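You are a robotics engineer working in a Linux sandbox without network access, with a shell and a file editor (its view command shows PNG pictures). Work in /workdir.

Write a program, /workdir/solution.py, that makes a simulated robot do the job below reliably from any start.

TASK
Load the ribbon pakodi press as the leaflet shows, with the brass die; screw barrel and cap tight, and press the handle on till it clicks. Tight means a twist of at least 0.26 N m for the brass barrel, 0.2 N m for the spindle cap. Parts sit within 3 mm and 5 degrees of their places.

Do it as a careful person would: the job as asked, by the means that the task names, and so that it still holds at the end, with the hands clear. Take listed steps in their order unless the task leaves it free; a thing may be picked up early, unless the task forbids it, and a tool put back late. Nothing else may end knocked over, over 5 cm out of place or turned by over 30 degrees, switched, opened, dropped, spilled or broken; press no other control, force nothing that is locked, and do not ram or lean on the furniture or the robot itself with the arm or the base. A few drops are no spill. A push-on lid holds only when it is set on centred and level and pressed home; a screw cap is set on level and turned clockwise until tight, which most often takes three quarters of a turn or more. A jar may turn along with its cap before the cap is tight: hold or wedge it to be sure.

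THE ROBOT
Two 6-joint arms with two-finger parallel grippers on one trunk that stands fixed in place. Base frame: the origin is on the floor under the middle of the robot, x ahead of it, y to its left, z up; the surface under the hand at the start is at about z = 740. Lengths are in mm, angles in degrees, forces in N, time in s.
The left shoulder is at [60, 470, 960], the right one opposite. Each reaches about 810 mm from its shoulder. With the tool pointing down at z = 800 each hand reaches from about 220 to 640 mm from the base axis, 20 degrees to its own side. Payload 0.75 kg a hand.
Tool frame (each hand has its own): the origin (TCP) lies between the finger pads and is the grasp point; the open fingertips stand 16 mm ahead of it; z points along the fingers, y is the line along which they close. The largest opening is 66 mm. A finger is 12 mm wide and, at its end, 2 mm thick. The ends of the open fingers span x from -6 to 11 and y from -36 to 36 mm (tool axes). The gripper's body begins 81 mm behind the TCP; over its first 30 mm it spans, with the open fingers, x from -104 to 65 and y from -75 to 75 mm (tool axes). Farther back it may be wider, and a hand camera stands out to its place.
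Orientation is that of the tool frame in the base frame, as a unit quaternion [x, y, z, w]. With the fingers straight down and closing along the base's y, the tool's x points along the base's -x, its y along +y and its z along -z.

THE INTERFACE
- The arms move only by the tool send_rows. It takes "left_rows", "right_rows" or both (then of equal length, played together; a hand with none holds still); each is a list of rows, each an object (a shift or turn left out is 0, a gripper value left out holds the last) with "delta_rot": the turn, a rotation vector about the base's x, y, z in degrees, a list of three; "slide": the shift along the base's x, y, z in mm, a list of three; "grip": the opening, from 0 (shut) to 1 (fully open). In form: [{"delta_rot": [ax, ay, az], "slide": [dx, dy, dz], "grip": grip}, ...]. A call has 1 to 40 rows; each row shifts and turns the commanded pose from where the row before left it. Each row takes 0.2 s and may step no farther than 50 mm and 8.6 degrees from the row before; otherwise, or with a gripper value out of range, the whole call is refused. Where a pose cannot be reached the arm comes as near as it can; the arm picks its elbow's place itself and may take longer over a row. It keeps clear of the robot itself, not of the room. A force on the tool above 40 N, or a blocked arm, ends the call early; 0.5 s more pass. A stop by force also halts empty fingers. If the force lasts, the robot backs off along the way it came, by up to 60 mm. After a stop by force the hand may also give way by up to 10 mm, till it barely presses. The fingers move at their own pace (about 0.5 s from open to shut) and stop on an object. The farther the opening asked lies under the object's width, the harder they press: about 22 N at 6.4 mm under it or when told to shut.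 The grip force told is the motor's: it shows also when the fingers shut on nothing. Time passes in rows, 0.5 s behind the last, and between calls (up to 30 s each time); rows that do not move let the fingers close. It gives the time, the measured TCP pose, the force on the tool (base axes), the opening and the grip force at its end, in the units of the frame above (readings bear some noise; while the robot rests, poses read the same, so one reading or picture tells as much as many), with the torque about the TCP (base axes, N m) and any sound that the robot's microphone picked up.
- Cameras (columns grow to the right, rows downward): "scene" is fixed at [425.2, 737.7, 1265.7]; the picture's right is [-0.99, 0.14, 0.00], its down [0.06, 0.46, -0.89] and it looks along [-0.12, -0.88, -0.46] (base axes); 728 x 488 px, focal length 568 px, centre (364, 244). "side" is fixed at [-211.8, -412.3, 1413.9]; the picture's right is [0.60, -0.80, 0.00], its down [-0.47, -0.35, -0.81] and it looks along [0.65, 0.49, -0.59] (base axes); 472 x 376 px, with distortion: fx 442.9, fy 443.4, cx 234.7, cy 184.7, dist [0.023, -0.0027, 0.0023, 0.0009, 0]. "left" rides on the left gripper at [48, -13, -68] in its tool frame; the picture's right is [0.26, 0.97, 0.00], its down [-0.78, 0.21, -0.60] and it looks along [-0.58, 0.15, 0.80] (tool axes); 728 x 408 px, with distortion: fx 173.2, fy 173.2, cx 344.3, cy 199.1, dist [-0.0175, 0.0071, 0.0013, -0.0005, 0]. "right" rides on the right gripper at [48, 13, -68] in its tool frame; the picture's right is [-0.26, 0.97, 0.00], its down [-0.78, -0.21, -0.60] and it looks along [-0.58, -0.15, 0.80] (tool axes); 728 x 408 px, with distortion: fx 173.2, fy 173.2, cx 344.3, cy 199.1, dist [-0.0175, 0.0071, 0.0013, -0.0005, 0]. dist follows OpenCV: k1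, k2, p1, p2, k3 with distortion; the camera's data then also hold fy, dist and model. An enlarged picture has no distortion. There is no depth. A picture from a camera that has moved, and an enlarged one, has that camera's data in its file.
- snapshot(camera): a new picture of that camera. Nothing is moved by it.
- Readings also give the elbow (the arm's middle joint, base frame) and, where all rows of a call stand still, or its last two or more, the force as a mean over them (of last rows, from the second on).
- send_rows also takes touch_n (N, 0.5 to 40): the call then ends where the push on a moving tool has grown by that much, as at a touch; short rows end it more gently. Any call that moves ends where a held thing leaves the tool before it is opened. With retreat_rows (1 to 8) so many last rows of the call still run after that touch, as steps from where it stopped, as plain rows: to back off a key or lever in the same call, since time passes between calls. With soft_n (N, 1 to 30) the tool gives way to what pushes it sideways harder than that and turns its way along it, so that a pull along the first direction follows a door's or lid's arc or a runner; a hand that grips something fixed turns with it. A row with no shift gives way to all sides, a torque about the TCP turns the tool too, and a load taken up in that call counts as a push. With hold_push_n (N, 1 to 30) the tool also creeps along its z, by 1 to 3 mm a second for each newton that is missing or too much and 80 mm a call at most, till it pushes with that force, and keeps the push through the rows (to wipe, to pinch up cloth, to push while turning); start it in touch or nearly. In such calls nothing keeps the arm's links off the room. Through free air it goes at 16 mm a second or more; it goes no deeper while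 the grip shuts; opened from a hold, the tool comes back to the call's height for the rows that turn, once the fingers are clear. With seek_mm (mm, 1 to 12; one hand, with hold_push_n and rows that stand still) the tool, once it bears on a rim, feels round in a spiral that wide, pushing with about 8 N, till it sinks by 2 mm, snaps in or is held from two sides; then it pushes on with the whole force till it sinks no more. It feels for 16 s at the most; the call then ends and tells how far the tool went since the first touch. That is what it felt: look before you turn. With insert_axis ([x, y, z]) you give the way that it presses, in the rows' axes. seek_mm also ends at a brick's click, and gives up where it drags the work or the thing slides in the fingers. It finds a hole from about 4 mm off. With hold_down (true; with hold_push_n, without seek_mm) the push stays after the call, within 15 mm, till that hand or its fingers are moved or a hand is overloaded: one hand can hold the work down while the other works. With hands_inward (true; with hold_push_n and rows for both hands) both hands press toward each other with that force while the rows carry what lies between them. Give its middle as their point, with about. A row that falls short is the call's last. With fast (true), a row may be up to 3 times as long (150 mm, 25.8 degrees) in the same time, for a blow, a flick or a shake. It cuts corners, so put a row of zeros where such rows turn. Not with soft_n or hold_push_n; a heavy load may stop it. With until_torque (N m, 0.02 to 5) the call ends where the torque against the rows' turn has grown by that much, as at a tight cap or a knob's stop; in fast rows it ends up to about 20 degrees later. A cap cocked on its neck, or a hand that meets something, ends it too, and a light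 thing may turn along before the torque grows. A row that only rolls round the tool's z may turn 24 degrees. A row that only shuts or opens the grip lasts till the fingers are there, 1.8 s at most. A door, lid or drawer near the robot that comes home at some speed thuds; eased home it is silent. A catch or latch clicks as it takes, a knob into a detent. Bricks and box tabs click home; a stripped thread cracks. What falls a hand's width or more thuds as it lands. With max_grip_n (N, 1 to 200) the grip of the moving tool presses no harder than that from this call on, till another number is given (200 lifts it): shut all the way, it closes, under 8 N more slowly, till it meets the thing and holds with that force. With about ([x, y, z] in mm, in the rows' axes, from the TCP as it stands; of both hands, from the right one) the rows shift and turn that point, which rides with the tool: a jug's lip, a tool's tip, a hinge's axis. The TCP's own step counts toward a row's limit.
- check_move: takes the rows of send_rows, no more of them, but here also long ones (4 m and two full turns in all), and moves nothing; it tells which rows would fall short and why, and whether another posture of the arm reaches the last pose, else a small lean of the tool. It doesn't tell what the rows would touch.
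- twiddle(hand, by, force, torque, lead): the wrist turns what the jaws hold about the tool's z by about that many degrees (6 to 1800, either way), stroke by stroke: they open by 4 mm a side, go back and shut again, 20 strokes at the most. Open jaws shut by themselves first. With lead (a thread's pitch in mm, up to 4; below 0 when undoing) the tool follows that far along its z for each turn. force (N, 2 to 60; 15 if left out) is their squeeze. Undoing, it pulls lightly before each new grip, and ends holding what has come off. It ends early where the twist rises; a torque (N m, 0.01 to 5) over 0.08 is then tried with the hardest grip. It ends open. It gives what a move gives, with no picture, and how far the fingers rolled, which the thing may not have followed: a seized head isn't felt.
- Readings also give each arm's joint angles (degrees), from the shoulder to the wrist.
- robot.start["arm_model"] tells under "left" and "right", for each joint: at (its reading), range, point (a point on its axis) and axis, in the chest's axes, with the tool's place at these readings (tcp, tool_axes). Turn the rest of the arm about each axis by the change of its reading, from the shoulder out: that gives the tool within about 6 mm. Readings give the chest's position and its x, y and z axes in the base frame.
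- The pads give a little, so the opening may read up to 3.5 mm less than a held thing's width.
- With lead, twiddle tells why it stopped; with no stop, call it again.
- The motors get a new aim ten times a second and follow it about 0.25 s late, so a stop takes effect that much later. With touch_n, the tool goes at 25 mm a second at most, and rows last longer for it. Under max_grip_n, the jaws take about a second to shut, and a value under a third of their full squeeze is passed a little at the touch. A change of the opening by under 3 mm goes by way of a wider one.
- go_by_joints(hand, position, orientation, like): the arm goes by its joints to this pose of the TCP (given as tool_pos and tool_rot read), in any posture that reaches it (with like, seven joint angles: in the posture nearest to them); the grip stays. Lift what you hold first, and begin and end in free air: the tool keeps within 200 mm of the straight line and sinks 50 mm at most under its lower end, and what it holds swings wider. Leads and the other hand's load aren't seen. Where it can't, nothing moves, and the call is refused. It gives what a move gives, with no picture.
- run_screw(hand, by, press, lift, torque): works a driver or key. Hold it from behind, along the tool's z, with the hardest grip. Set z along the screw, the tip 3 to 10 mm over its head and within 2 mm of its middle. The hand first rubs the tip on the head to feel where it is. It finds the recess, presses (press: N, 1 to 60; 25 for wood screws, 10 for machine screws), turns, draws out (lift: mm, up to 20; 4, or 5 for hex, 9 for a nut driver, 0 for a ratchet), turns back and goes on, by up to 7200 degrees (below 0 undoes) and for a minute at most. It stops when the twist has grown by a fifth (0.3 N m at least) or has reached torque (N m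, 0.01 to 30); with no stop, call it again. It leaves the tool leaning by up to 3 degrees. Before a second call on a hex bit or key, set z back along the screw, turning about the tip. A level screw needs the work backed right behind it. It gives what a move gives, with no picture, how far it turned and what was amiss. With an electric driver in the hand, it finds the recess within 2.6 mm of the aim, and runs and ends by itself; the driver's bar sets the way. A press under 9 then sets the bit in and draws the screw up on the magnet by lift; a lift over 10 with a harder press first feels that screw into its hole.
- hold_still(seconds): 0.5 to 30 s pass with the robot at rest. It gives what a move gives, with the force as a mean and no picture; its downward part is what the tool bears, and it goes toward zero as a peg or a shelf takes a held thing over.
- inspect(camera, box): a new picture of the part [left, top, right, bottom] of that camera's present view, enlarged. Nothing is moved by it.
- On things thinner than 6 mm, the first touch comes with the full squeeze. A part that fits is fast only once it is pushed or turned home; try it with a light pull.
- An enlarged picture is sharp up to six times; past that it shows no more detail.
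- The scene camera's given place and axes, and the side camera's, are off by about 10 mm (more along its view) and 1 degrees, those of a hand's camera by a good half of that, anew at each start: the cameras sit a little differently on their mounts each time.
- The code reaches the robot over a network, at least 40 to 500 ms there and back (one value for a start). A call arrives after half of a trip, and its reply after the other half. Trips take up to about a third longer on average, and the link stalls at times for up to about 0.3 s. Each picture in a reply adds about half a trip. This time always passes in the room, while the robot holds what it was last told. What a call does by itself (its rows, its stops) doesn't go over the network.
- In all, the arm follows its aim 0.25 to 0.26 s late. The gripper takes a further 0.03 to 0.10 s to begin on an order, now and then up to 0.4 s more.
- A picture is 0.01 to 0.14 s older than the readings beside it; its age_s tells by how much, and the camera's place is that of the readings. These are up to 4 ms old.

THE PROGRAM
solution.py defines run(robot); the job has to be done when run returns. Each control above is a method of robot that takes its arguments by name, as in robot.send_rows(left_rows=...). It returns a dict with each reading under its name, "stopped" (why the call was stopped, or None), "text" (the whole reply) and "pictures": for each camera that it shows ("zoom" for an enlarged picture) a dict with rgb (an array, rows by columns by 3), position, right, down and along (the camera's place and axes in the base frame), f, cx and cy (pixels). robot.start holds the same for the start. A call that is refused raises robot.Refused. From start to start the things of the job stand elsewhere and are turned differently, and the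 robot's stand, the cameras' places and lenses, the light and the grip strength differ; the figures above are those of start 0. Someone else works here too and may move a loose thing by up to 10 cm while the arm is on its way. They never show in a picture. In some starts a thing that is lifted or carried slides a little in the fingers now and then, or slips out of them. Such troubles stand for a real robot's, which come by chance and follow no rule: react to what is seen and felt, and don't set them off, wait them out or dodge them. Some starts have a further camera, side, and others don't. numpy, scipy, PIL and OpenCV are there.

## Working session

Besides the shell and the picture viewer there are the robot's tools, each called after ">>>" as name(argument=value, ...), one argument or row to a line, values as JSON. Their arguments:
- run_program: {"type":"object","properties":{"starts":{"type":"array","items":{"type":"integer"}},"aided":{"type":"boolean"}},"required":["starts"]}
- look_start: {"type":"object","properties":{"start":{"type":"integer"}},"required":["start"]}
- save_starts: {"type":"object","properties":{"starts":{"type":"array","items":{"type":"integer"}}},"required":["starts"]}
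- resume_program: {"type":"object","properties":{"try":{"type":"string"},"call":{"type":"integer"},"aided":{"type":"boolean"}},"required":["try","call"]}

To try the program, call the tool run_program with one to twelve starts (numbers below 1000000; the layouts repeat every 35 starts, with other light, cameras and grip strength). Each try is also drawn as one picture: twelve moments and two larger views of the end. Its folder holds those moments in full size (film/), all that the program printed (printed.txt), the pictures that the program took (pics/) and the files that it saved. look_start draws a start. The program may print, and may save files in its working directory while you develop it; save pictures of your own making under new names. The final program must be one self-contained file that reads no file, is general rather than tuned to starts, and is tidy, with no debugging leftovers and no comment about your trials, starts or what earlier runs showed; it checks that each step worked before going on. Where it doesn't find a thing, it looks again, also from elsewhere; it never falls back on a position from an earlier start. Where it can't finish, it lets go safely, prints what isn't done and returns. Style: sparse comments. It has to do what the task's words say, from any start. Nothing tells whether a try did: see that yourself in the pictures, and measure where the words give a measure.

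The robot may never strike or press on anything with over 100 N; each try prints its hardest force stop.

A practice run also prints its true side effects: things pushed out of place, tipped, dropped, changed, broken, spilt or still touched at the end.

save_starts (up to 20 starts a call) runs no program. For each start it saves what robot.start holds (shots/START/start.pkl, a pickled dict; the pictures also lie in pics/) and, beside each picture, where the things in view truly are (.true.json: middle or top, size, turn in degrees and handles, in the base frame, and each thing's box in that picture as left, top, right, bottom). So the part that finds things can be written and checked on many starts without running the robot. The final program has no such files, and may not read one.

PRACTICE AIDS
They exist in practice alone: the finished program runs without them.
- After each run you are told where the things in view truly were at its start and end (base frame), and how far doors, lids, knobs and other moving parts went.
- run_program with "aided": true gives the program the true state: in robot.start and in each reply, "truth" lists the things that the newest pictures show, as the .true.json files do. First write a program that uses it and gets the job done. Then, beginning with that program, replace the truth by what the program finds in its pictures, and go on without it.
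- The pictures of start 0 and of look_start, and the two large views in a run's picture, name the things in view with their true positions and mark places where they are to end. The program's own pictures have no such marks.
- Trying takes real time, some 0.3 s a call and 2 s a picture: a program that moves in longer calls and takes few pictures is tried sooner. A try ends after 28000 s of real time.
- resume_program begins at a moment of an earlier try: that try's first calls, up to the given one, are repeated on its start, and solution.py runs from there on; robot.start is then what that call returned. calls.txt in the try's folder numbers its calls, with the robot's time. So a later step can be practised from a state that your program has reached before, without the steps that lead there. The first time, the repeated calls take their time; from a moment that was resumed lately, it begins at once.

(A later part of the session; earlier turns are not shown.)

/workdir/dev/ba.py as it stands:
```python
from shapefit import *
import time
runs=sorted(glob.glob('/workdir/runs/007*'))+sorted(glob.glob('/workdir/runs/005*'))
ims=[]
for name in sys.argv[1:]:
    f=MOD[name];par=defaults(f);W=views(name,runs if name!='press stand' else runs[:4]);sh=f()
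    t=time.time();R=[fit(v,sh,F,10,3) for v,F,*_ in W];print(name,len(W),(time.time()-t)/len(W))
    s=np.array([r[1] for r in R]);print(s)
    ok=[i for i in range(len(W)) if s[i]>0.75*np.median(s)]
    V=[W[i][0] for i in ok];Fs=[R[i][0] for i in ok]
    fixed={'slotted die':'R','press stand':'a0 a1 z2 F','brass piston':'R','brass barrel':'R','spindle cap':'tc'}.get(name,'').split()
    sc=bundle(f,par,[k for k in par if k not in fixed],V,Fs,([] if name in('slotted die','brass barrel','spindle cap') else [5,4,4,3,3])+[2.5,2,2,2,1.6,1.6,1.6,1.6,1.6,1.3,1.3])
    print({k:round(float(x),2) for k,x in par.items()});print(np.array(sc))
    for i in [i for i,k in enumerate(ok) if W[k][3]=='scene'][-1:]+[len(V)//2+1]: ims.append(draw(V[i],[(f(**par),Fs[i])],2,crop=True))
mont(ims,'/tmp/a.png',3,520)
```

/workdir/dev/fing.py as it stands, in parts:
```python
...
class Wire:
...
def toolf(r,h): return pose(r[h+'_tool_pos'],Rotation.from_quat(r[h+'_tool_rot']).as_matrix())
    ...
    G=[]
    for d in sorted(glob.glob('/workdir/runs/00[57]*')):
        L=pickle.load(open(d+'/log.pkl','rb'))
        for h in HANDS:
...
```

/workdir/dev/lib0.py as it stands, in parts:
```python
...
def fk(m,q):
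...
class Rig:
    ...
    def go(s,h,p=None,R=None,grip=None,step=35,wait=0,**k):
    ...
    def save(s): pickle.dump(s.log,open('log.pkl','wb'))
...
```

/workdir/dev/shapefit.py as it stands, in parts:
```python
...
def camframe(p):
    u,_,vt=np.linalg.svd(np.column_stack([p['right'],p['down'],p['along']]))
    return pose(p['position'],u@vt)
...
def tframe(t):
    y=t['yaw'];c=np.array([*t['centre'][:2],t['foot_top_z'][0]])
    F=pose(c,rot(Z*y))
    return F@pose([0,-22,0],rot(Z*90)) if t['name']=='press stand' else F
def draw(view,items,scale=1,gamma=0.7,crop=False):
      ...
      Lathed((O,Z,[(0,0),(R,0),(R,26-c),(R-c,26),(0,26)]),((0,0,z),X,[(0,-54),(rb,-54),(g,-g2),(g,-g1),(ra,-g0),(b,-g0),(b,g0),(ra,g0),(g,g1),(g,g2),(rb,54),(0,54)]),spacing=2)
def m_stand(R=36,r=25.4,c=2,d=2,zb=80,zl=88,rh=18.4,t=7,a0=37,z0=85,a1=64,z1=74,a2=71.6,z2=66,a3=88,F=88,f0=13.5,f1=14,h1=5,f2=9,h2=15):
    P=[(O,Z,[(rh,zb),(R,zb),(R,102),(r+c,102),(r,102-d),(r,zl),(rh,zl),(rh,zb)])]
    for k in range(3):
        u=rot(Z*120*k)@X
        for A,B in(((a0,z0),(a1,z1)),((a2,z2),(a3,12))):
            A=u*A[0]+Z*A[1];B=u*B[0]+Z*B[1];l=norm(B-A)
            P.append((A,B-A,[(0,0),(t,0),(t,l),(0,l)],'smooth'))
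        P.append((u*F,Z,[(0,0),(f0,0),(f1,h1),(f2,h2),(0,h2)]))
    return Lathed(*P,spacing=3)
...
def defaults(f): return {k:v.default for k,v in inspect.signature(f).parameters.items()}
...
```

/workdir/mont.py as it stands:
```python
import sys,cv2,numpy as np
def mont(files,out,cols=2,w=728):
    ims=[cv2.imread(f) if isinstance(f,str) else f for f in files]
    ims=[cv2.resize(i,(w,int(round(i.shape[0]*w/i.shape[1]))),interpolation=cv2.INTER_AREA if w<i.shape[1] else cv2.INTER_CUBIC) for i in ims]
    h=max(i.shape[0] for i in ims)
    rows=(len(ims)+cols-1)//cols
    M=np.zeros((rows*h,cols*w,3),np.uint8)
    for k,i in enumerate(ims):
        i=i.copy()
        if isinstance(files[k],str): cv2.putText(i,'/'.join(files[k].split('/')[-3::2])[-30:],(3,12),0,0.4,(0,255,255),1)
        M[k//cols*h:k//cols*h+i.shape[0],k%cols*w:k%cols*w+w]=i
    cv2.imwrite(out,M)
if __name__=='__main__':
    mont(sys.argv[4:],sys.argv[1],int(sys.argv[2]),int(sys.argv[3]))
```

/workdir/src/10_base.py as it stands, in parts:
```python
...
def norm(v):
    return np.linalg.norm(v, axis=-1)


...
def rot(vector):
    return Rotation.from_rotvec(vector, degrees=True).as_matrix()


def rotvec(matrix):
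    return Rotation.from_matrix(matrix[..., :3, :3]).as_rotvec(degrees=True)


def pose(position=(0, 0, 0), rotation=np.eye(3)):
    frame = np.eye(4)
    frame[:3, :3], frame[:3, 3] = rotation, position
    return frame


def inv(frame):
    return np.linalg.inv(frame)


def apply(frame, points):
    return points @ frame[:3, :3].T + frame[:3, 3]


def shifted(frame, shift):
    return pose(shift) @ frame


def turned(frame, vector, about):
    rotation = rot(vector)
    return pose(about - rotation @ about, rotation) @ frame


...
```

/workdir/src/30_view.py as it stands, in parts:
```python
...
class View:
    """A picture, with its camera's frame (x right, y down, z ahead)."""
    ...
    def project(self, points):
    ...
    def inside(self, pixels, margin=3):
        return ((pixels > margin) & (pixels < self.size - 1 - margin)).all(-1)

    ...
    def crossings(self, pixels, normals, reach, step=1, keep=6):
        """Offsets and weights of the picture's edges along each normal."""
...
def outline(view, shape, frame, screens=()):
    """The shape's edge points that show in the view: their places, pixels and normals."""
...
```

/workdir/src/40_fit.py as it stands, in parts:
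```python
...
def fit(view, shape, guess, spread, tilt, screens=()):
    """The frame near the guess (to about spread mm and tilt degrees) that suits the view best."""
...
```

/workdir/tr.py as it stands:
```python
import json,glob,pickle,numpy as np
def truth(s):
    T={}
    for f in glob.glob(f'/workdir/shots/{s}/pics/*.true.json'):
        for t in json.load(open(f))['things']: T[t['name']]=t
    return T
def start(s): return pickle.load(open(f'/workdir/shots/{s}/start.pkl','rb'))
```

View /tmp/a.png

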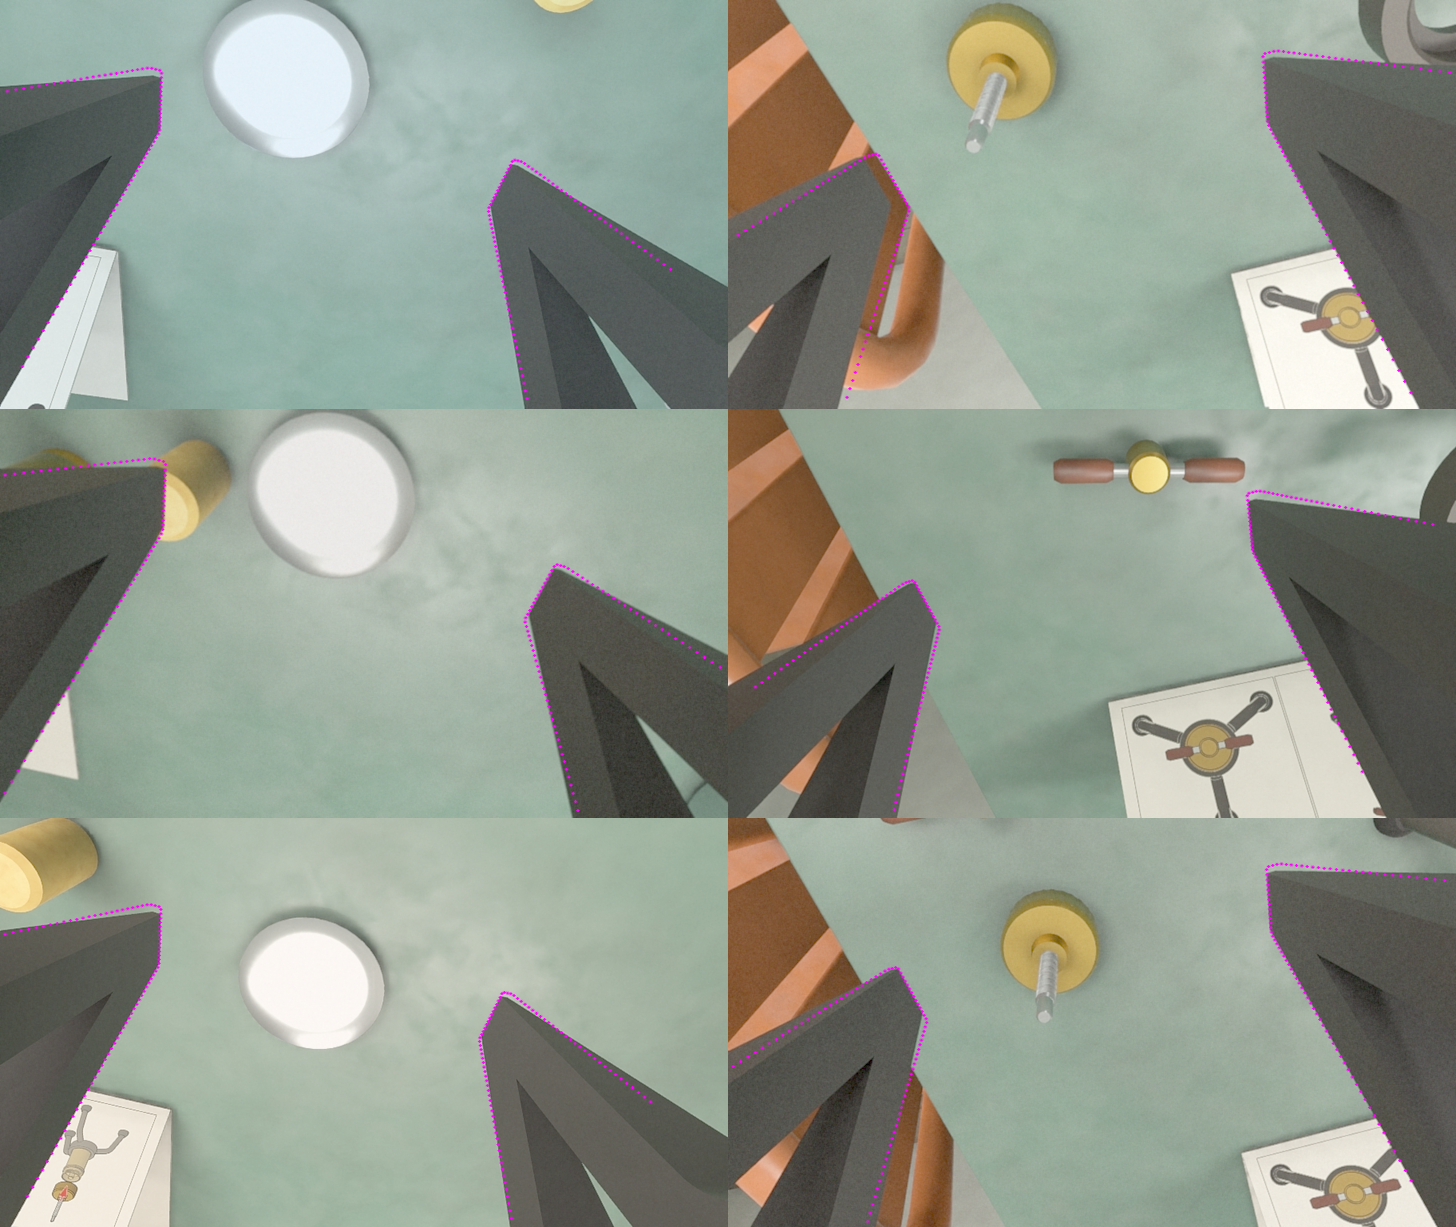

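```bash
cd /workdir/dev; cat > fing2.py <<'E'
from fing import *
def m_f(w,xa=4.7,xc=-6,t=2,kx=.25,ky=.42,kc=.12,kcy=0.,yi=0.,zc=16.,kb=.25,xb=4.7):
    S=[]
    for s in(1,-1):
        A=np.array([xa,s*(w+yi+t),16]);B=np.array([xa,s*(w+yi),16]);C=np.array([xc,s*(w+yi),zc])
        S+=[(A,A+40*np.array([kx,s*ky,-1]),36),(A,B,3)]
        if w>14: S+=[(B,C,14),(C,C+50*np.array([-kc,s*kcy,-1]),40)]
        B2=np.array([xb,s*(w+yi),16])
        if w>25: S+=[(B2+24*np.array([kb,s*kcy,-1]),B2+50*np.array([kb,s*kcy,-1]),16)]
    return Wire(S)
G=[]
for d in sorted(glob.glob('/workdir/runs/00[57]*')):
    L=pickle.load(open(d+'/log.pkl','rb'))
    for h in HANDS:
        E=[e for e in L if e[0]=='zoom' and e[1]==h and e[2]=='finger']
        M=inv(toolf(E[-1][4],h))@camframe(E[-1][3])
        G.append([(View(e[3],M),e[4][h+'_width']/2) for e in E])
par=defaults(m_f);del par['w']
Fs=[fit(g[-1][0],m_f(g[-1][1]),pose(),5,.5)[0] for g in G]
free=['xa','kx','ky','kc','kcy','yi','kb','xb']
for it,width in enumerate([8,8,6,6,5,4,4,3,3,2,2,2,4,3,2,2,1.5,1.5,1.5,1.5]):
    if it==12: Fs=[fit(g[-1][0],m_f(g[-1][1],**par),pose(),5,.5)[0] for g in G]
    n0=len(free);H=np.zeros((n0+6*len(G),)*2);r=np.zeros(len(H));H[:n0,:n0]=np.diag([1000 if k[0]=='k' else 1 for k in free]);sc=[]
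    for i,g in enumerate(G):
        F=Fs[i];idx=np.r_[:n0,n0+6*i:n0+6*i+6]
        st=np.repeat([5,.4],3)**-2.;H[idx[n0:],idx[n0:]]+=st;r[idx[n0:]]-=st*np.r_[F[:3,3],rotvec(F)]
        for v,w in g:
            sh=m_f(w,**par);P=apply(F,sh.P);ok=v.inside(v.project(P))
            pts,px,n=outline(v,sh,F);off,wt=v.crossings(px,n,int(3*width)+2)
            b=wt*np.exp(-.5*(off/(width*.7))**2);sc.append(b.max(1).mean());b/=(0.3+b.sum(1,keepdims=True))*width**2
            M=[(apply(F,m_f(w,**{**par,k:par[k]+1e-3}).P)[ok]-pts)/1e-3 for k in free]+[*np.eye(3),*(np.cross(a,pts-F[:3,3])*np.pi/180 for a in np.eye(3))]
            J=np.array([((v.project(pts+.001*m)-px)*n).sum(1)/.001 for m in M]).T
            H[np.ix_(idx,idx)]+=(J.T*b.sum(1))@J;r[idx]+=J.T@(b*off).sum(1)
    dx=np.linalg.solve(H,r)
    for k,x in zip(free,dx):par[k]+=x
    for i in range(len(G)): c=dx[n0+6*i:][:6];Fs[i]=shifted(turned(Fs[i],c[3:],Fs[i][:3,3]),c[:3])
print({k:round(float(x),3) for k,x in par.items()});print(np.array(sc))
A=np.array([np.r_[F[:3,3],rotvec(F)] for F in Fs]);print(A,A.mean(0),A.std(0))
mont([draw(G[i][j][0],[(m_f(G[i][j][1],**par),Fs[i])],1,.5) for i,j in((0,2),(5,1))],'/tmp/a.png',2,728)
pickle.dump([inv(F)@g[0][0].frame for F,g in zip(Fs,G)],open('/tmp/mounts.pkl','wb'))
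E
python3 fing2.py
```

```text
{'xa': 3.895, 'xc': -6.0, 't': 2.0, 'kx': 0.199, 'ky': 0.438, 'kc': 0.36, 'kcy': 0.099, 'yi': -0.09, 'zc': 16.0, 'kb': 0.189, 'xb': 4.236}
[0.91 0.94 0.85 0.43 0.3  0.39 0.88 0.88 0.83 0.89 0.9  0.77 0.88 0.92 0.87 0.86 0.86 0.8  0.88 0.92 0.84 0.81 0.88 0.83 0.9  0.93 0.88 0.87 0.86 0.77 0.9  0.95 0.88 0.91 0.93 0.83 0.91 0.94 0.84
 0.91 0.91 0.81]
[[ 2.16 -5.61  3.92  0.08 -0.08  0.14]
 [10.08 -2.42 -3.07 -0.63  0.28 -0.85]
 [ 8.94 -2.61 -4.47 -0.14 -0.47  0.29]
 [ 1.16 -2.56  6.59  0.16 -0.03  0.04]
 [-1.6  -5.2   5.3  -0.    0.27  0.1 ]
 [ 9.83  0.35  0.61  0.32 -0.03 -0.25]
 [ 6.01 -3.08 -3.3  -0.29 -0.1   0.1 ]
 [ 4.14  3.28  6.15  0.32  0.52  0.18]
 [ 9.86  1.63 -5.56 -0.26 -0.2   0.08]
 [-1.5   0.26  1.05 -0.48 -0.07 -0.1 ]
 [11.13 -5.03 -9.33 -0.03 -0.23  0.2 ]
 [ 6.42  0.6   4.33 -0.41 -0.51 -0.57]
 [11.51  2.22 -7.22  0.16  0.4  -0.07]
 [-1.98  3.92  7.73  0.27  0.   -0.47]] [ 5.44 -1.02  0.2  -0.07 -0.02 -0.08] [4.83 3.07 5.44 0.3  0.29 0.32]
```

View /tmp/a.png

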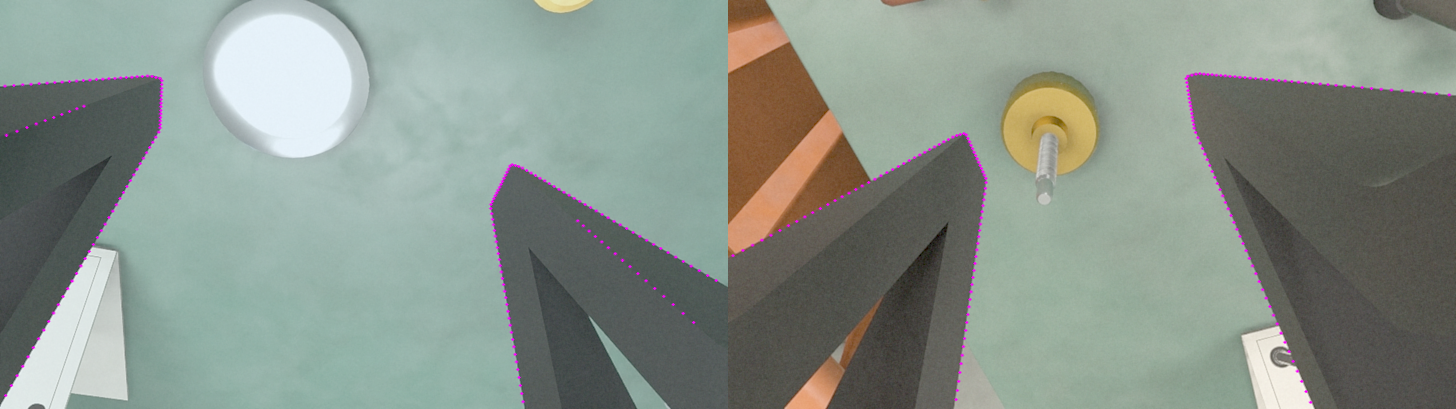

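```bash
cd /workdir/dev; python3 - <<'E'
s=open('shapefit.py').read()
s=s.replace("R=36,r=25.4,c=2,d=2,zb=80,zl=88,rh=18.4,t=7,a0=37,z0=85,a1=64,z1=74,a2=71.6,z2=66,a3=88,F=88,f0=13.5,f1=14,h1=5,f2=9,h2=15","R=35.9,r=25.35,c=2,d=2,zb=80,zl=88,rh=18.4,t=7.26,a0=37,z0=84,a1=64,z1=74.1,a2=71.66,z2=66,a3=88,F=88,f0=13.9,f1=13.9,h1=8,f2=9,h2=16")
open('shapefit.py','w').write(s)
E
python3 ba.py 'press stand' | grep '{'
cat > err.py <<'E'
from fing import *
from lib0 import fk
Ms=pickle.load(open('/tmp/mounts.pkl','rb'));sh=m_stand();i=-1
D=[]
for d in sorted(glob.glob('/workdir/runs/00[57]*')):
    L=pickle.load(open(d+'/log.pkl','rb'));T={t['name']:t for t in L[0][1]['truth']};S=tframe(T['press stand'])
    for h in HANDS:
        i+=1;M=pose([4.6,0,0])@Ms[i]
        if '007' not in d: continue
        rows=[]
        for e in L:
            if e[0]=='zoom' and e[1]==h and e[2] in('press stand','jitter'):
                Tr=toolf(e[4],h);v=View(e[3],Tr@M);F,s=fit(v,sh,S,10,3)
                Tt=S@inv(F)@Tr;er=np.r_[Tt[:3,3]-Tr[:3,3],rotvec(Tt@inv(Tr))]
                q=e[4][h+'_joint angles'];p,R,J=fk(L[0][1]['arm_model'][h],q)
                if s>.45: rows.append((q,er,J,Tr))
                if ('32' in d or '41' in d and h=='left') and len(rows)<12: print(h[0],'%.2f'%s,er.round(1),np.linalg.solve(J,er).round(1),np.round(np.delete(q,2)),(p-Tr[:3,3]).round(1))
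        D.append((d,h,rows))
pickle.dump(D,open('/tmp/err.pkl','wb'))
for d,h,rows in D: print(d[-7:],h,np.mean([r[1] for r in rows],0),np.std([r[1] for r in rows[:7]],0),np.std([r[1] for r in rows[7:]],0))
E
python3 err.py
```

```text
{'R': 35.9, 'r': 25.34, 'c': 1.99, 'd': 2.08, 'zb': 80.06, 'zl': 88.01, 'rh': 18.38, 't': 7.25, 'a0': 37.0, 'z0': 84.03, 'a1': 64.0, 'z1': 74.08, 'a2': 71.66, 'z2': 66.0, 'a3': 87.96, 'F': 88.0, 'f0': 13.92, 'f1': 14.69, 'h1': 1.15, 'f2': 9.19, 'h2': 15.26}
l 0.70 [ 1.4  3.6  1.1 -0.5 -0.5 -1.9] [-0.7  0.1 -0.2  0.3  1.4 -2.5] [ 42.  32.  90.  52.  47. -91.] [ 0.1 -0.   0.3]
l 0.73 [ 1.4  3.9 -0.3  0.4 -0.5 -1.8] [-0.7 -0.  -0.1 -0.3  1.3 -2. ] [ 46.  28. 101.  54.  26. -74.] [-0.4 -0.1 -0.5]
l 0.75 [ 2.6  6.2 -2.6  1.8 -0.3 -1.8] [-0.9 -0.  -0.   3.7  1.5 -6.5] [ 53.  25. 105.   7.   9.  -7.] [ 0.1 -0.1 -0.4]
l 0.72 [ 5.4  8.3 -2.1  2.4 -0.6 -1. ] [-0.9 -0.1  0.2  1.4  0.7 -4.2] [ 60.  26. 102. -53.  22.  73.] [ 0.2 -0.1  0.3]
l 0.71 [ 4.9  8.8 -1.3  2.9  0.2 -0.7] [-0.8 -0.1  0.1  0.9  1.  -3.7] [ 65.  31.  93. -54.  44.  92.] [0.5 0.6 0. ]
l 0.75 [ 6.6  4.3  1.4  1.  -1.8 -1. ] [-0.9 -0.1  0.  -2.1  0.1 -0.7] [  54.   24.  112. -171.    9.  173.] [-0.6 -0.1 -0.2]
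l 0.72 [ 6.6  3.7  1.4  0.9 -1.8 -1. ] [-0.8 -0.  -0.  -5.1  0.2  2.4] [  54.   23.  110. -159.    2.  160.] [ 0.4 -0.   0.1]
l 0.77 [ 6.9  5.5  1.6  1.2 -2.  -0.5] [-1.  -0.2  0.2 -0.8  0.2 -2.1] [  55.   26.  116. -173.   24.  175.] [-0.1  0.3  0.1]
l 0.77 [ 7.   5.1  1.8  1.2 -2.1 -0.5] [-1.  -0.2  0.1 -0.8  0.4 -2.1] [  54.   27.  116. -175.   27.  175.] [-0.2 -0.3 -0.4]
l 0.76 [ 6.8  5.2  1.8  1.2 -2.1 -0.4] [-0.9 -0.2  0.2 -0.2  0.3 -2.5] [  54.   27.  117. -175.   28.  175.] [-0.6 -0.2 -0.5]
l 0.75 [ 6.7  4.8  2.   1.1 -2.  -0.7] [-1.  -0.2  0.1 -1.1  0.3 -1.8] [  53.   27.  117. -175.   24.  174.] [-0.3 -0.  -0.1]
r 0.78 [  6.4 -12.5  -3.4   0.4   2.7  -2.8] [-1.6 -0.6  0.6  3.4  0.5 -0.6] [ 68.  40.  76. -47.  48.  83.] [0.4 0.  0.8]
r 0.70 [  9.  -11.6  -1.4   0.5   2.4  -3.1] [-1.6 -0.5  0.3  3.7  0.6 -1. ] [ 63.  35.  87. -42.  27.  60.] [ 0.6 -0.3  0.3]
r 0.75 [ 7.6 -8.1  0.6  0.8  2.7 -2.2] [-1.6 -0.3  0.1  5.7  1.1 -3.2] [57. 33. 91.  4. 16. -4.] [-0.1  0.3  0.5]
r 0.73 [ 6.7 -3.9  5.6  2.   2.6 -1.4] [-1.6 -0.2 -0.   4.7  1.5 -2.3] [ 51.  34.  88.  44.  28. -63.] [0.4 0.  0.1]
r 0.69 [ 6.3 -2.8  9.1  2.4  2.7 -1.1] [-1.6 -0.1 -0.3  3.8  1.9 -1.3] [ 46.  40.  75.  48.  50. -83.] [ 0.4 -0.   0.2]
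r 0.78 [11.3 -4.5  6.1  2.8  1.8 -2. ] [-1.7 -0.3  0.1 -1.8  2.   4.3] [  56.   31.  100.  133.    5. -135.] [ 0.1 -0.3 -0.1]
r 0.76 [11.  -4.7  6.3  2.7  1.7 -1.9] [-1.7 -0.4  0.2 -1.3  2.   3.6] [  56.   31.  100.  129.    5. -131.] [-0.4 -0.3  0.4]
r 0.82 [11.2 -4.8  6.2  2.7  1.8 -2.2] [-1.6 -0.4  0.2  0.   1.8  2.7] [  56.   31.  100.  130.    5. -132.] [-0.3 -0.3  0. ]
r 0.81 [10.9 -4.2  5.9  2.7  1.9 -2.2] [-1.6 -0.3  0.1  1.6  1.9  1.1] [  56.   31.  100.  123.    5. -126.] [-0.1  0.  -0.5]
r 0.82 [12.4 -5.4  6.4  2.9  1.7 -2.5] [-1.7 -0.3  0.2 -0.1  1.8  2.9] [  56.   29.  101.  144.    5. -145.] [-0.3 -0.3  0.2]
r 0.77 [11.1 -4.8  6.2  2.8  2.  -1.8] [-1.7 -0.3  0.1  2.4  2.1  0.2] [  55.   29.   99.  116.    7. -118.] [ 0.1 -0.5 -0.4]
l 0.68 [-7.  -6.  -9.2  2.9 -4.7 -2. ] [ 2.  -0.6  1.5 -4.5 -3.  -1. ] [ 38.  52.  53.  42.  57. -73.] [-0.5 -0.3 -0.2]
l 0.25 [-7.1 -9.6 -4.5  1.7 -3.   1. ] [ 2.4 -0.3  1.2 -5.2 -4.2  4.4] [ 42.  45.  69.  35.  34. -52.] [ 0.2 -0.   0.3]
l 0.18 [ -5.8 -21.7   0.3   3.4  -2.4   0.4] [  3.4   2.5  -5.3 -14.6   3.4  13.8] [48. 42. 74.  4. 24. -4.] [-0.2 -0.2 -0.4]
l 0.76 [ -9.3 -15.6   4.    2.1  -4.   -4.3] [ 2.2  0.3 -0.2 -5.4 -0.8  0.5] [ 53.  43.  71. -33.  32.  49.] [ 0.3 -0.   0.2]
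l 0.82 [ -6.4 -15.8   6.3   2.3  -3.9  -4.3] [ 2.1  0.5 -0.6 -4.7 -0.6 -0.6] [ 58.  50.  57. -42.  54.  73.] [ 0.2  0.4 -0.8]
l 0.23 [ -7.2 -15.2   3.5  -0.6   0.6  -2.3] [  0.9   0.6  -2.1  32.    0.6 -32.2] [ 48.  40.  85. -25.   4.  27.] [ 0.2  0.4 -0.6]
l 0.71 [-4.  -9.5  0.5  2.4 -4.7 -2.6] [ 2.2  0.1  0.3 -5.1 -1.7 -0. ] [48. 44. 51. -1. 57.  2.] [ 0.2 -0.   0.2]
l 0.72 [ -7.9 -11.9   1.7   2.3  -4.7  -3.5] [ 2.2  0.   0.4 -6.  -1.8  1. ] [48. 39. 70. -3. 32.  4.] [ 0.1 -0.1  0.2]
l 0.70 [ -8.4 -11.9   1.4   2.3  -4.7  -3.7] [ 2.1 -0.   0.5 -6.  -1.9  0.8] [48. 39. 72. -0. 28.  2.] [-0.4 -0.1 -0.7]
l 0.75 [ -8.6 -12.4   1.7   2.2  -4.7  -3.7] [ 2.2  0.1  0.2 -6.3 -1.6  1.3] [49. 38. 74. -3. 28.  5.] [ 0.4  0.2 -0.3]
l 0.70 [ -7.7 -12.    1.5   2.4  -4.7  -3.6] [ 2.2  0.1  0.3 -6.  -1.7  0.9] [48. 38. 71. -4. 32.  4.] [-0.3 -0.4 -0.7]
l 0.73 [ -8.3 -11.8   1.5   2.2  -4.7  -3.5] [ 2.1 -0.   0.5 -5.8 -2.   0.8] [48. 38. 71. -2. 30.  3.] [-0.4 -0.5 -0.4]
l 0.74 [ -7.9 -12.    1.6   2.2  -4.6  -3.6] [ 2.1  0.1  0.2 -5.7 -1.6  0.7] [49. 38. 71. -4. 31.  6.] [ 0.3 -0.2  0.5]
l 0.73 [ -7.9 -12.3   2.1   2.3  -4.6  -3.6] [ 2.2  0.1  0.2 -5.9 -1.5  0.9] [49. 38. 71. -8. 32.  9.] [-0.1 -0.1 -0. ]
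start13 left [ 4.01 -3.9   1.61 -0.28 -0.91 -0.32] [3.11 2.58 2.27 0.84 0.85 0.7 ] [0.3  0.46 0.18 0.13 0.09 0.1 ]
start13 right [-3.09  2.38 -0.79 -1.88 -2.42  2.55] [0.44 0.84 1.1  0.55 0.54 0.37] [0.17 0.11 0.27 0.09 0.1  0.1 ]
start27 left [ 8.3   6.76  0.03 -1.12  1.28  1.78] [1.66 3.4  2.78 0.61 0.33 0.41] [0.49 0.41 0.19 0.08 0.07 1.03]
start27 right [ 1.4   2.32  0.88 -0.96 -1.48  1.8 ] [3.32 4.02 2.77 1.08 0.64 0.96] [0.41 0.11 0.16 0.07 0.06 0.04]
start32 left [ 5.55  5.32  0.82  1.22 -1.42 -0.94] [2.11 2.08 1.56 1.08 0.68 0.45] [0.15 0.26 0.17 0.06 0.07 0.13]
start32 right [10.47 -5.92  5.05  2.28  1.98 -2.24] [1.96 3.62 4.3  0.96 0.41 0.67] [1.16 0.5  0.45 0.08 0.27 0.27]
start41 left [ -7.61 -11.9    1.22   2.33  -4.57  -3.47] [1.65 3.14 4.51 0.25 0.33 0.8 ] [0.17 0.22 0.22 0.08 0.09 0.09]
start41 right [-5.63  6.31 -2.11 -1.9  -1.73  2.95] [2.42 1.7  2.95 0.11 0.22 0.25] [0.45 0.33 0.09 0.14 0.09 0.12]
```

```bash
cd /workdir/dev; cat > fric.py <<'E'
from fing import *
from lib0 import fk
for d in sorted(glob.glob('/workdir/runs/007*'))[1:]:
    L=pickle.load(open(d+'/log.pkl','rb'))
    for h in HANDS:
        E=[e for e in L if e[0]=='go' and e[1]==h];rows=[];prev=None
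        for e in E[-28:-2]:
            r=e[4];Tr=toolf(r,h);q=r[h+'_joint angles'];J=fk(L[0][1]['arm_model'][h],q)[2]
            lag=np.linalg.solve(J,np.r_[e[2]-Tr[:3,3],rotvec(e[3]@Tr[:3,:3].T)])
            tau=J[:3].T@r[h+'_mean force']*180/np.pi/1000+J[3:].T@r[h+'_moment']
            q=np.delete(q,2)
            if prev is not None: rows.append((q-prev,lag,tau))
            prev=q
        dq,lag,tau=map(np.array,zip(*rows))
        if '32' in d and h=='left':
            for r in rows[:14]: print(*r)
        print(d[-7:],h,'lag+',np.array([np.median(lag[dq[:,j]>.25,j]) for j in range(6)]),'lag-',np.array([np.median(lag[dq[:,j]<-.25,j]) for j in range(6)]),'k',np.array([np.polyfit(lag[:,j],tau[:,j],1)[0] for j in range(6)]),'corr',np.array([np.corrcoef(lag[:,j],tau[:,j])[0,1] for j in range(6)]))
E
python3 fric.py 2>/dev/null
```

```text
(no output)
```

```bash
cd /workdir/dev; sed -i 's/E\[-28:-2\]/E[-27:-2]/' fric.py; python3 fric.py 2>&1 | grep -v -i -e warn -e return -e 'ret ='
```

```text
Traceback (most recent call last):
  File "/workdir/dev/fric.py", line 10, in <module>
    tau=J[:3].T@r[h+'_mean force']*180/np.pi/1000+J[3:].T@r[h+'_moment']
                ~^^^^^^^^^^^^^^^^^
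KeyError: 'left_mean force'
```

```bash
cd /workdir/dev; sed -i "s/r\[h+'_mean force'\]/r.get(h+'_mean force',r[h+'_wrist_force'])/" fric.py; python3 fric.py 2>&1 | grep -v -i -e warn -e return -e 'ret ='; python3 -c "
import pickle
L=pickle.load(open('/workdir/runs/007_start41/log.pkl','rb'))
print({k:v for k,v in [e for e in L if e[0]=='go'][-5][4].items() if k!='truth' and 'left' not in k})"
```

```text
start27 left lag+ [  1.95   0.05  -0.44 -16.16   1.27  17.38] lag- [  1.8   -1.4   -1.2  -16.81   0.81  16.49] k [ 0.01 -0.65 -2.26 -0.    0.28  0.  ] corr [ 0.02 -0.61 -0.88 -0.08  0.34  0.06]
start27 right lag+ [  4.4  -11.26 -12.6   -1.17 -50.48  17.26] lag- [  4.26 -12.62 -14.86 -12.33 -51.05   6.22] k [-0.08 -0.64 -0.4  -0.    0.03  0.  ] corr [-0.28 -0.66 -0.77 -0.28  0.08  0.56]
[-0.8  1.3  0.5 -2.6  2.8  0.4] [ -1.39 -13.57  -7.23  -0.48 -40.92  -0.58] [ 0.24 -1.16 -0.92 -0.01  0.37  0.04]
[ 0.5  0.   0.8  0.3  0.6 -0.2] [  0.84 -14.27  -6.62   4.25 -41.27  -4.03] [-0.19 -0.42 -0.74  0.02  0.16 -0.  ]
[-1.6 -0.1 -0.6 -0.2 -3.8 -1.5] [  1.02 -14.32  -8.3    6.91 -41.42  -6.37] [ 0.19  1.55  1.33  0.04 -0.45  0.06]
[ 0.1  0.5 -0.6 -0.1  2.4  1.3] [  0.39 -13.7   -7.54   2.07 -40.87  -2.21] [-0.14 -0.7   0.79  0.03 -0.15 -0.  ]
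[ 1.   0.   0.   1.3 -2.  -1. ] [  0.83 -14.64  -7.69   6.95 -41.58  -6.55] [-0.13  1.61  0.18  0.02 -0.2   0.  ]
[ 0.7 -0.3  0.   6.  -0.3 -6. ] [  0.87 -14.73  -8.02  17.14 -40.93 -16.85] [-0.09  2.12  0.72 -0.02 -0.55 -0.04]
[-2.2 -0.1 -0.5 -7.6 -1.   7.4] [  0.65 -13.89  -8.33   3.52 -41.06  -1.79] [ 0.22  1.32  1.33  0.02 -0.44  0.05]
[ 0.   0.  -0.1  0.   0.   0. ] [ -0.21 -13.63  -7.49  -0.42 -38.65   0.07] [ 0.09  1.04  1.02  0.02 -0.32  0.01]
[ 2.2 -0.4  0.3  5.6 -0.7 -6.1] [  0.06 -14.    -7.02  10.07 -38.32 -10.65] [-0.25  1.9  -0.23  0.01 -0.23 -0.02]
[ 0.   0.  -1.3 -0.2 -2.   1.6] [ -0.45 -13.27  -8.26   6.98 -38.39  -7.82] [-0.08  2.14  1.48 -0.01 -0.57 -0.04]
[-2.2 -0.1  0.6 -5.3  3.   4.8] [ -0.33 -13.14  -6.59  -1.72 -37.69   1.31] [-0.12 -0.17 -0.84 -0.03  0.12 -0.03]
[ 1.4  0.  -0.7  4.9 -0.8 -4.2] [ -0.15 -13.12  -7.8    7.52 -38.77  -8.22] [-0.12  0.77  1.27  0.03 -0.33 -0.01]
[-0.5  0.   2.3 -5.2  1.   4.4] [ -0.98 -14.24  -6.71  -3.09 -38.48   0.87] [ 0.27  1.35 -0.5  -0.01 -0.2   0.04]
[  2.4  -0.3  -0.2  14.3  -1.7 -13.1] [ -0.34 -13.77  -8.17  22.08 -37.83 -22.95] [-0.02  2.49  1.71  0.03 -0.73 -0.04]
start32 left lag+ [ -0.15 -13.25  -6.93   9.65 -38.45  -1.79] lag- [ -0.55 -13.98  -8.26  -1.1  -38.71 -10.65] k [-0.09 -0.79 -1.17  0.   -0.02  0.  ] corr [-0.34 -0.39 -0.84  0.21 -0.1   0.34]
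start32 right lag+ [  1.74  -4.27  -9.19 -28.58 -27.28  99.48] lag- [  1.45  -5.97 -10.79 -96.29 -26.71  32.34] k [ 0.11 -0.94 -0.53 -0.   -0.    0.  ] corr [ 0.22 -0.82 -0.73 -0.45 -0.08  0.61]
start41 left lag+ [-0.39 -0.17  0.76  2.16 -1.5  -3.43] lag- [-0.35 -2.    0.13  1.72 -1.69 -3.45] k [-0.33 -0.3  -3.13 -0.06  0.96  0.05] corr [-0.21 -0.41 -0.85 -0.53  0.26  0.4 ]
start41 right lag+ [   0.94   -1.63   -7.57 -156.19   15.72  112.17] lag- [   0.95   -4.06   -8.95 -111.8    13.96  144.85] k [ 0.07 -0.79 -0.21  0.    0.02 -0.  ] corr [ 0.05 -0.74 -0.37  0.09  0.37 -0.12]
{'stopped': None, 'clock': 167.6, 'right_tool_pos': [490.0, -12.4, 872.1], 'right_tool_rot': [-0.361, 0.822, 0.186, 0.4], 'right_wrist_force': [2.9, 1.4, -2.1], 'right_mean force': [3.31, 1.71, -2.16], 'right_moment': [-0.04, 0.12, -0.01], 'right_width': 66.0, 'right_gripper_force': 0.1, 'right_joint angles': [46.1, 36.1, 0.0, 89.1, 39.7, 3.4, -40.1], 'right_elbow': [215.9, -308.1, 1167.0], "right joints allow a turn about the tool's z of": [220.0, -150.0], 'chest position': [0.2, -0.0, 959.9], 'chest axes': [[1.0, 0.0, 0.0], [0.0, 1.0, 0.0], [0.0, 0.0, 1.0]]}
```

```bash
cd /workdir; cat > src/50_kin.py <<'E'
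# ---------------------------------------------------------------- arms

class Linkage:
    """An arm's kinematics: waist, shoulder, elbow, forearm roll, wrist bend, tool roll."""

    AXES = (Z, Y, Y, Z, Y, Z)

    def __init__(self, start, hand):
        model = start["arm_model"][hand]
        shoulder, elbow, wrist = np.array(model["point"])[[1, 3, 5]]
        self.shoulder = shoulder + start["chest position"]
        self.upper, self.fore, self.hand = norm(elbow - shoulder), norm(wrist - elbow), norm(model["tcp"] - wrist)

    def frames(self, joints):
        frames = [pose(self.shoulder)]
        turns = rot(np.array(self.AXES) * joints[:, None])
        for turn, length in zip(turns, (0, self.upper, self.fore, 0, 0, self.hand)):
            frames.append(frames[-1] @ pose(turn[:, 2] * length, turn))
        return frames

    def tool(self, joints):
        return self.frames(joints)[-1]

    def jacobian(self, joints, point=None):
        """Shift of the point (the TCP by default) and turn of the tool for a degree of each joint."""
        frames = self.frames(joints)
        point = frames[-1][:3, 3] if point is None else point
        axes = np.array([f[:3, :3] @ a for f, a in zip(frames, self.AXES)])
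        arms = point - np.array([f[:3, 3] for f in frames[:-1]])
        return np.c_[np.radians(np.cross(axes, arms)), axes].T

    def joints(self, tool):
        """The elbow-up posture for one tool frame or many; out of reach, the elbow reads 0."""
        x, y, z = np.moveaxis(tool[..., :3, 3] - self.hand * tool[..., :3, 2] - self.shoulder, -1, 0)
        cosine = (x * x + y * y + z * z - self.upper ** 2 - self.fore ** 2) / (2 * self.upper * self.fore)
        waist, elbow = np.arctan2(y, x), np.arccos(np.clip(cosine, -1, 1))
        shoulder = np.arctan2(np.hypot(x, y), z) - np.arctan2(self.fore * np.sin(elbow),
                                                              self.upper + self.fore * np.cos(elbow))
        forearm = Rotation.from_euler("ZY", np.stack([waist, shoulder + elbow], -1))
        m = forearm.inv().as_matrix() @ tool[..., :3, :3]
        return np.degrees(np.stack([waist, shoulder, elbow, np.arctan2(m[..., 1, 2], m[..., 0, 2]),
                                    np.arccos(np.clip(m[..., 2, 2], -1, 1)),
                                    np.arctan2(m[..., 2, 1], -m[..., 2, 0])], -1))


def leaning(azimuth, lean):
    """Tool axes that point down and lean toward the azimuth, with the camera underneath."""
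    return rot(Z * azimuth) @ rot(Y * (180 - lean))


E
cat src/10_base.py src/50_kin.py > solution.py; cat >> solution.py <<'E'
import sys; sys.path.insert(0,'/workdir/dev')
from lib0 import Rig
def run(robot):
    g=Rig(robot);rng=np.random.default_rng(1)
    for h,s in(('right',-1),('left',1)): g.go(h,[400,s*400,1050],leaning(0,30))
    for h,s in(('left',1),('right',-1)):
        K=Linkage(robot.start,h)
        T=pose([620,s*250,1010],leaning(-s*20,35));T[0,3]=520;q0=K.joints(T);print(q0)
        q=q0.copy()
        for i in range(50):
            q=q0+rng.normal(0,1.5,6) if i%5==0 else q+rng.normal(0,0.4,6)*(i%5!=4)
            T=K.tool(q);g.go(h,T[:3,3],T[:3,:3],wait=[0,2,4][i//5%3])
        g.go(h,[400,s*400,1050],leaning(0,30))
    print(g.go('left',[900,400,1050])['text'])
    g.save()
E
```

```text
(no output)
```

>>> run_program(
  starts=[8,14,34],
)

```text
start 8: the program ran to its end; ended at 148 s after 105 calls; force stops 0; side effects: none; picture: runs/008_start8/film.png
truly, at the start (base frame, mm): press stand middle [562.0, -45.0, 791.0], turned 171.0 degrees; slotted die middle [415.0, 234.0, 768.0], turned -85.0 degrees; dough roll middle [597.0, 400.0, 773.0], turned 178.0 degrees; brass piston middle [645.0, -289.0, 753.0], turned 19.0 degrees; brass barrel middle [519.0, 113.0, 785.0], turned -55.0 degrees; spindle cap middle [502.0, -268.0, 792.0], turned -167.0 degrees; cross handle middle [392.0, -234.0, 753.0], turned -116.0 degrees; sev die middle [422.0, 148.0, 768.0], turned -85.0 degrees; die rest middle [418.0, 191.0, 753.0], turned -85.0 degrees; steel saucer middle [570.0, 310.0, 746.0], turned -90.0 degrees
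truly, at the end (base frame, mm): press stand middle [562.0, -45.0, 791.0], turned 171.0 degrees; slotted die middle [415.0, 234.0, 768.0], turned -85.0 degrees; dough roll middle [597.0, 400.0, 773.0], turned 178.0 degrees; brass piston middle [645.0, -289.0, 753.0], turned 19.0 degrees; brass barrel middle [519.0, 113.0, 785.0], turned -55.0 degrees; spindle cap middle [502.0, -268.0, 792.0], turned -167.0 degrees; cross handle middle [392.0, -234.0, 753.0], turned -116.0 degrees; steel saucer middle [570.0, 310.0, 746.0], turned -90.0 degrees; leaflet middle [826.0, 81.0, 873.0], turned -101.0 degrees; empty tin middle [710.0, 710.0, 763.0], turned -90.0 degrees
[-27.16066616  20.08449979  84.14221352   6.23741334  41.15228285
 -10.58030387]
[27.18494047 20.11385471 84.11938259 -6.25902352 41.14835846 10.61692761]
clock: 147.8
left_tool_pos: [701.1, 399.0, 1046.8]
left_tool_rot: [0.002, 0.966, -0.006, 0.257]
left_wrist_force: [-6.6, 1.1, -1.7]
left_moment: [0.02, -0.16, 0.02]
left_width: 65.9
left_gripper_force: 0.1
left_joint angles: [7.2, 50.5, 0.0, 16.8, -2.9, 83.0, 6.6]
left_elbow: [327.1, 436.2, 1104.9]
left hand out of reach, approached as far as the arm can: row 10 (row 10: the arm is stretched; short by 31.0 mm and 0.0 degrees)
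right_tool_pos: [401.1, -399.5, 1048.7]
right_tool_rot: [0.0, 0.967, -0.009, 0.255]
right_wrist_force: [4.0, 1.7, 0.8]
right_moment: [0.01, -0.11, 0.03]
right_width: 65.9
right_gripper_force: 0.1
right_joint angles: [16.9, -19.4, 0.0, 117.2, -11.2, 54.5, 21.1]
right_elbow: [17.9, -482.9, 1262.9]
left joints allow a turn about the tool's z of: [180.0, -160.0]
chest position: [0.1, -0.1, 960.2]
chest axes: [[1.0, 0.0, 0.0], [0.0, 1.0, 0.0], [0.0, 0.0, 1.0]]

start 14: the program ran to its end; ended at 135 s after 105 calls; force stops 0; side effects: none; picture: runs/008_start14/film.png
truly, at the start (base frame, mm): press stand middle [595.0, 1.0, 791.0], turned -82.0 degrees; slotted die middle [378.0, 252.0, 768.0], turned -83.0 degrees; dough roll middle [409.0, 340.0, 773.0], turned -57.0 degrees; brass piston middle [373.0, -16.0, 753.0], turned 161.0 degrees; brass barrel middle [514.0, 185.0, 785.0], turned 23.0 degrees; spindle cap middle [647.0, -212.0, 792.0], turned 175.0 degrees; cross handle middle [566.0, -334.0, 753.0], turned -126.0 degrees; sev die middle [388.0, 167.0, 768.0], turned -83.0 degrees; die rest middle [383.0, 209.0, 753.0], turned -83.0 degrees; steel saucer middle [570.0, 310.0, 746.0], turned -90.0 degrees
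truly, at the end (base frame, mm): press stand middle [595.0, 1.0, 791.0], turned -82.0 degrees; slotted die middle [378.0, 252.0, 768.0], turned -83.0 degrees; dough roll middle [409.0, 340.0, 773.0], turned -57.0 degrees; brass piston middle [373.0, -16.0, 753.0], turned 161.0 degrees; brass barrel middle [514.0, 185.0, 785.0], turned 23.0 degrees; spindle cap middle [647.0, -212.0, 792.0], turned 175.0 degrees; cross handle middle [566.0, -334.0, 753.0], turned -126.0 degrees; steel saucer middle [570.0, 310.0, 746.0], turned -90.0 degrees; empty tin middle [710.0, 710.0, 763.0], turned -90.0 degrees
[-27.15929904  20.15085323  84.07591828   6.23624923  41.15208102
 -10.57831162]
[27.15924003 20.15850222 84.06641578 -6.23596829 41.15391736 10.57791925]
clock: 134.7
left_tool_pos: [700.4, 398.5, 1040.4]
left_tool_rot: [0.001, 0.968, -0.005, 0.249]
left_wrist_force: [2.8, -1.7, 1.0]
left_moment: [0.07, 0.13, 0.03]
left_width: 66.0
left_gripper_force: 0.0
left_joint angles: [7.3, 51.4, 0.0, 16.1, -3.0, 83.8, 6.7]
left_elbow: [329.1, 436.3, 1101.1]
left hand out of reach, approached as far as the arm can: row 10 (row 10: the arm is stretched; short by 34.0 mm and 0.0 degrees)
right_tool_pos: [402.3, -396.7, 1050.8]
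right_tool_rot: [-0.003, 0.966, 0.006, 0.257]
right_wrist_force: [4.0, 1.4, 1.0]
right_moment: [0.06, -0.08, 0.01]
right_width: 66.0
right_gripper_force: 0.0
right_joint angles: [16.1, -19.6, 0.0, 116.9, -8.8, 54.0, 19.0]
right_elbow: [17.1, -481.9, 1263.0]
left joints allow a turn about the tool's z of: [180.0, -160.0]
chest position: [-0.1, 0.0, 960.2]
chest axes: [[1.0, 0.0, 0.0], [0.0, 1.0, 0.0], [0.0, 0.0, 1.0]]

start 34: the program ran to its end; ended at 129 s after 105 calls; force stops 0; side effects: none; picture: runs/008_start34/film.png
truly, at the start (base frame, mm): press stand middle [573.0, -60.0, 791.0], turned 79.0 degrees; slotted die middle [427.0, 323.0, 768.0], turned -92.0 degrees; dough roll middle [563.0, 406.0, 773.0], turned 124.0 degrees; brass piston middle [358.0, -121.0, 753.0], turned -12.0 degrees; brass barrel middle [542.0, 118.0, 785.0], turned 136.0 degrees; spindle cap middle [400.0, 73.0, 792.0], turned 28.0 degrees; cross handle middle [384.0, -256.0, 753.0], turned -112.0 degrees; sev die middle [424.0, 237.0, 768.0], turned -92.0 degrees; die rest middle [425.0, 280.0, 753.0], turned -92.0 degrees; steel saucer middle [570.0, 310.0, 746.0], turned -90.0 degrees
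truly, at the end (base frame, mm): press stand middle [573.0, -60.0, 791.0], turned 79.0 degrees; slotted die middle [427.0, 323.0, 768.0], turned -92.0 degrees; dough roll middle [563.0, 406.0, 773.0], turned 124.0 degrees; brass piston middle [358.0, -121.0, 753.0], turned -12.0 degrees; brass barrel middle [542.0, 118.0, 785.0], turned 136.0 degrees; spindle cap middle [400.0, 73.0, 792.0], turned 28.0 degrees; cross handle middle [384.0, -256.0, 753.0], turned -112.0 degrees; steel saucer middle [570.0, 310.0, 746.0], turned -90.0 degrees; sev die middle [424.0, 237.0, 768.0], turned -92.0 degrees; die rest middle [425.0, 280.0, 753.0], turned -92.0 degrees; empty tin middle [710.0, 710.0, 763.0], turned -90.0 degrees; leaflet middle [834.0, 48.0, 873.0], turned -96.0 degrees
[-27.16592355  20.13530593  84.08207551   6.24075714  41.1621133
 -10.58646059]
[27.16594946 20.12142223 84.10202605 -6.24153382 41.15608514 10.58750065]
clock: 129.0
left_tool_pos: [701.4, 399.4, 1050.7]
left_tool_rot: [0.0, 0.965, -0.005, 0.262]
left_wrist_force: [-2.7, 0.2, -0.4]
left_moment: [0.01, -0.17, 0.05]
left_width: 66.0
left_gripper_force: 0.0
left_joint angles: [7.2, 49.7, 0.0, 17.8, -3.1, 82.3, 6.7]
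left_elbow: [324.9, 435.9, 1108.0]
left hand out of reach, approached as far as the arm can: row 10 (row 10: the arm is stretched; short by 31.0 mm and 0.0 degrees)
right_tool_pos: [401.9, -400.4, 1052.5]
right_tool_rot: [-0.003, 0.967, 0.007, 0.256]
right_wrist_force: [4.0, 1.4, 1.0]
right_moment: [0.01, -0.18, 0.01]
right_width: 66.0
right_gripper_force: 0.0
right_joint angles: [15.3, -19.8, 0.0, 116.7, -8.2, 54.4, 18.0]
right_elbow: [16.0, -481.8, 1262.1]
left joints allow a turn about the tool's z of: [180.0, -160.0]
chest position: [0.0, -0.0, 960.1]
chest axes: [[1.0, 0.0, 0.0], [0.0, 1.0, 0.0], [0.0, 0.0, 1.0]]
```

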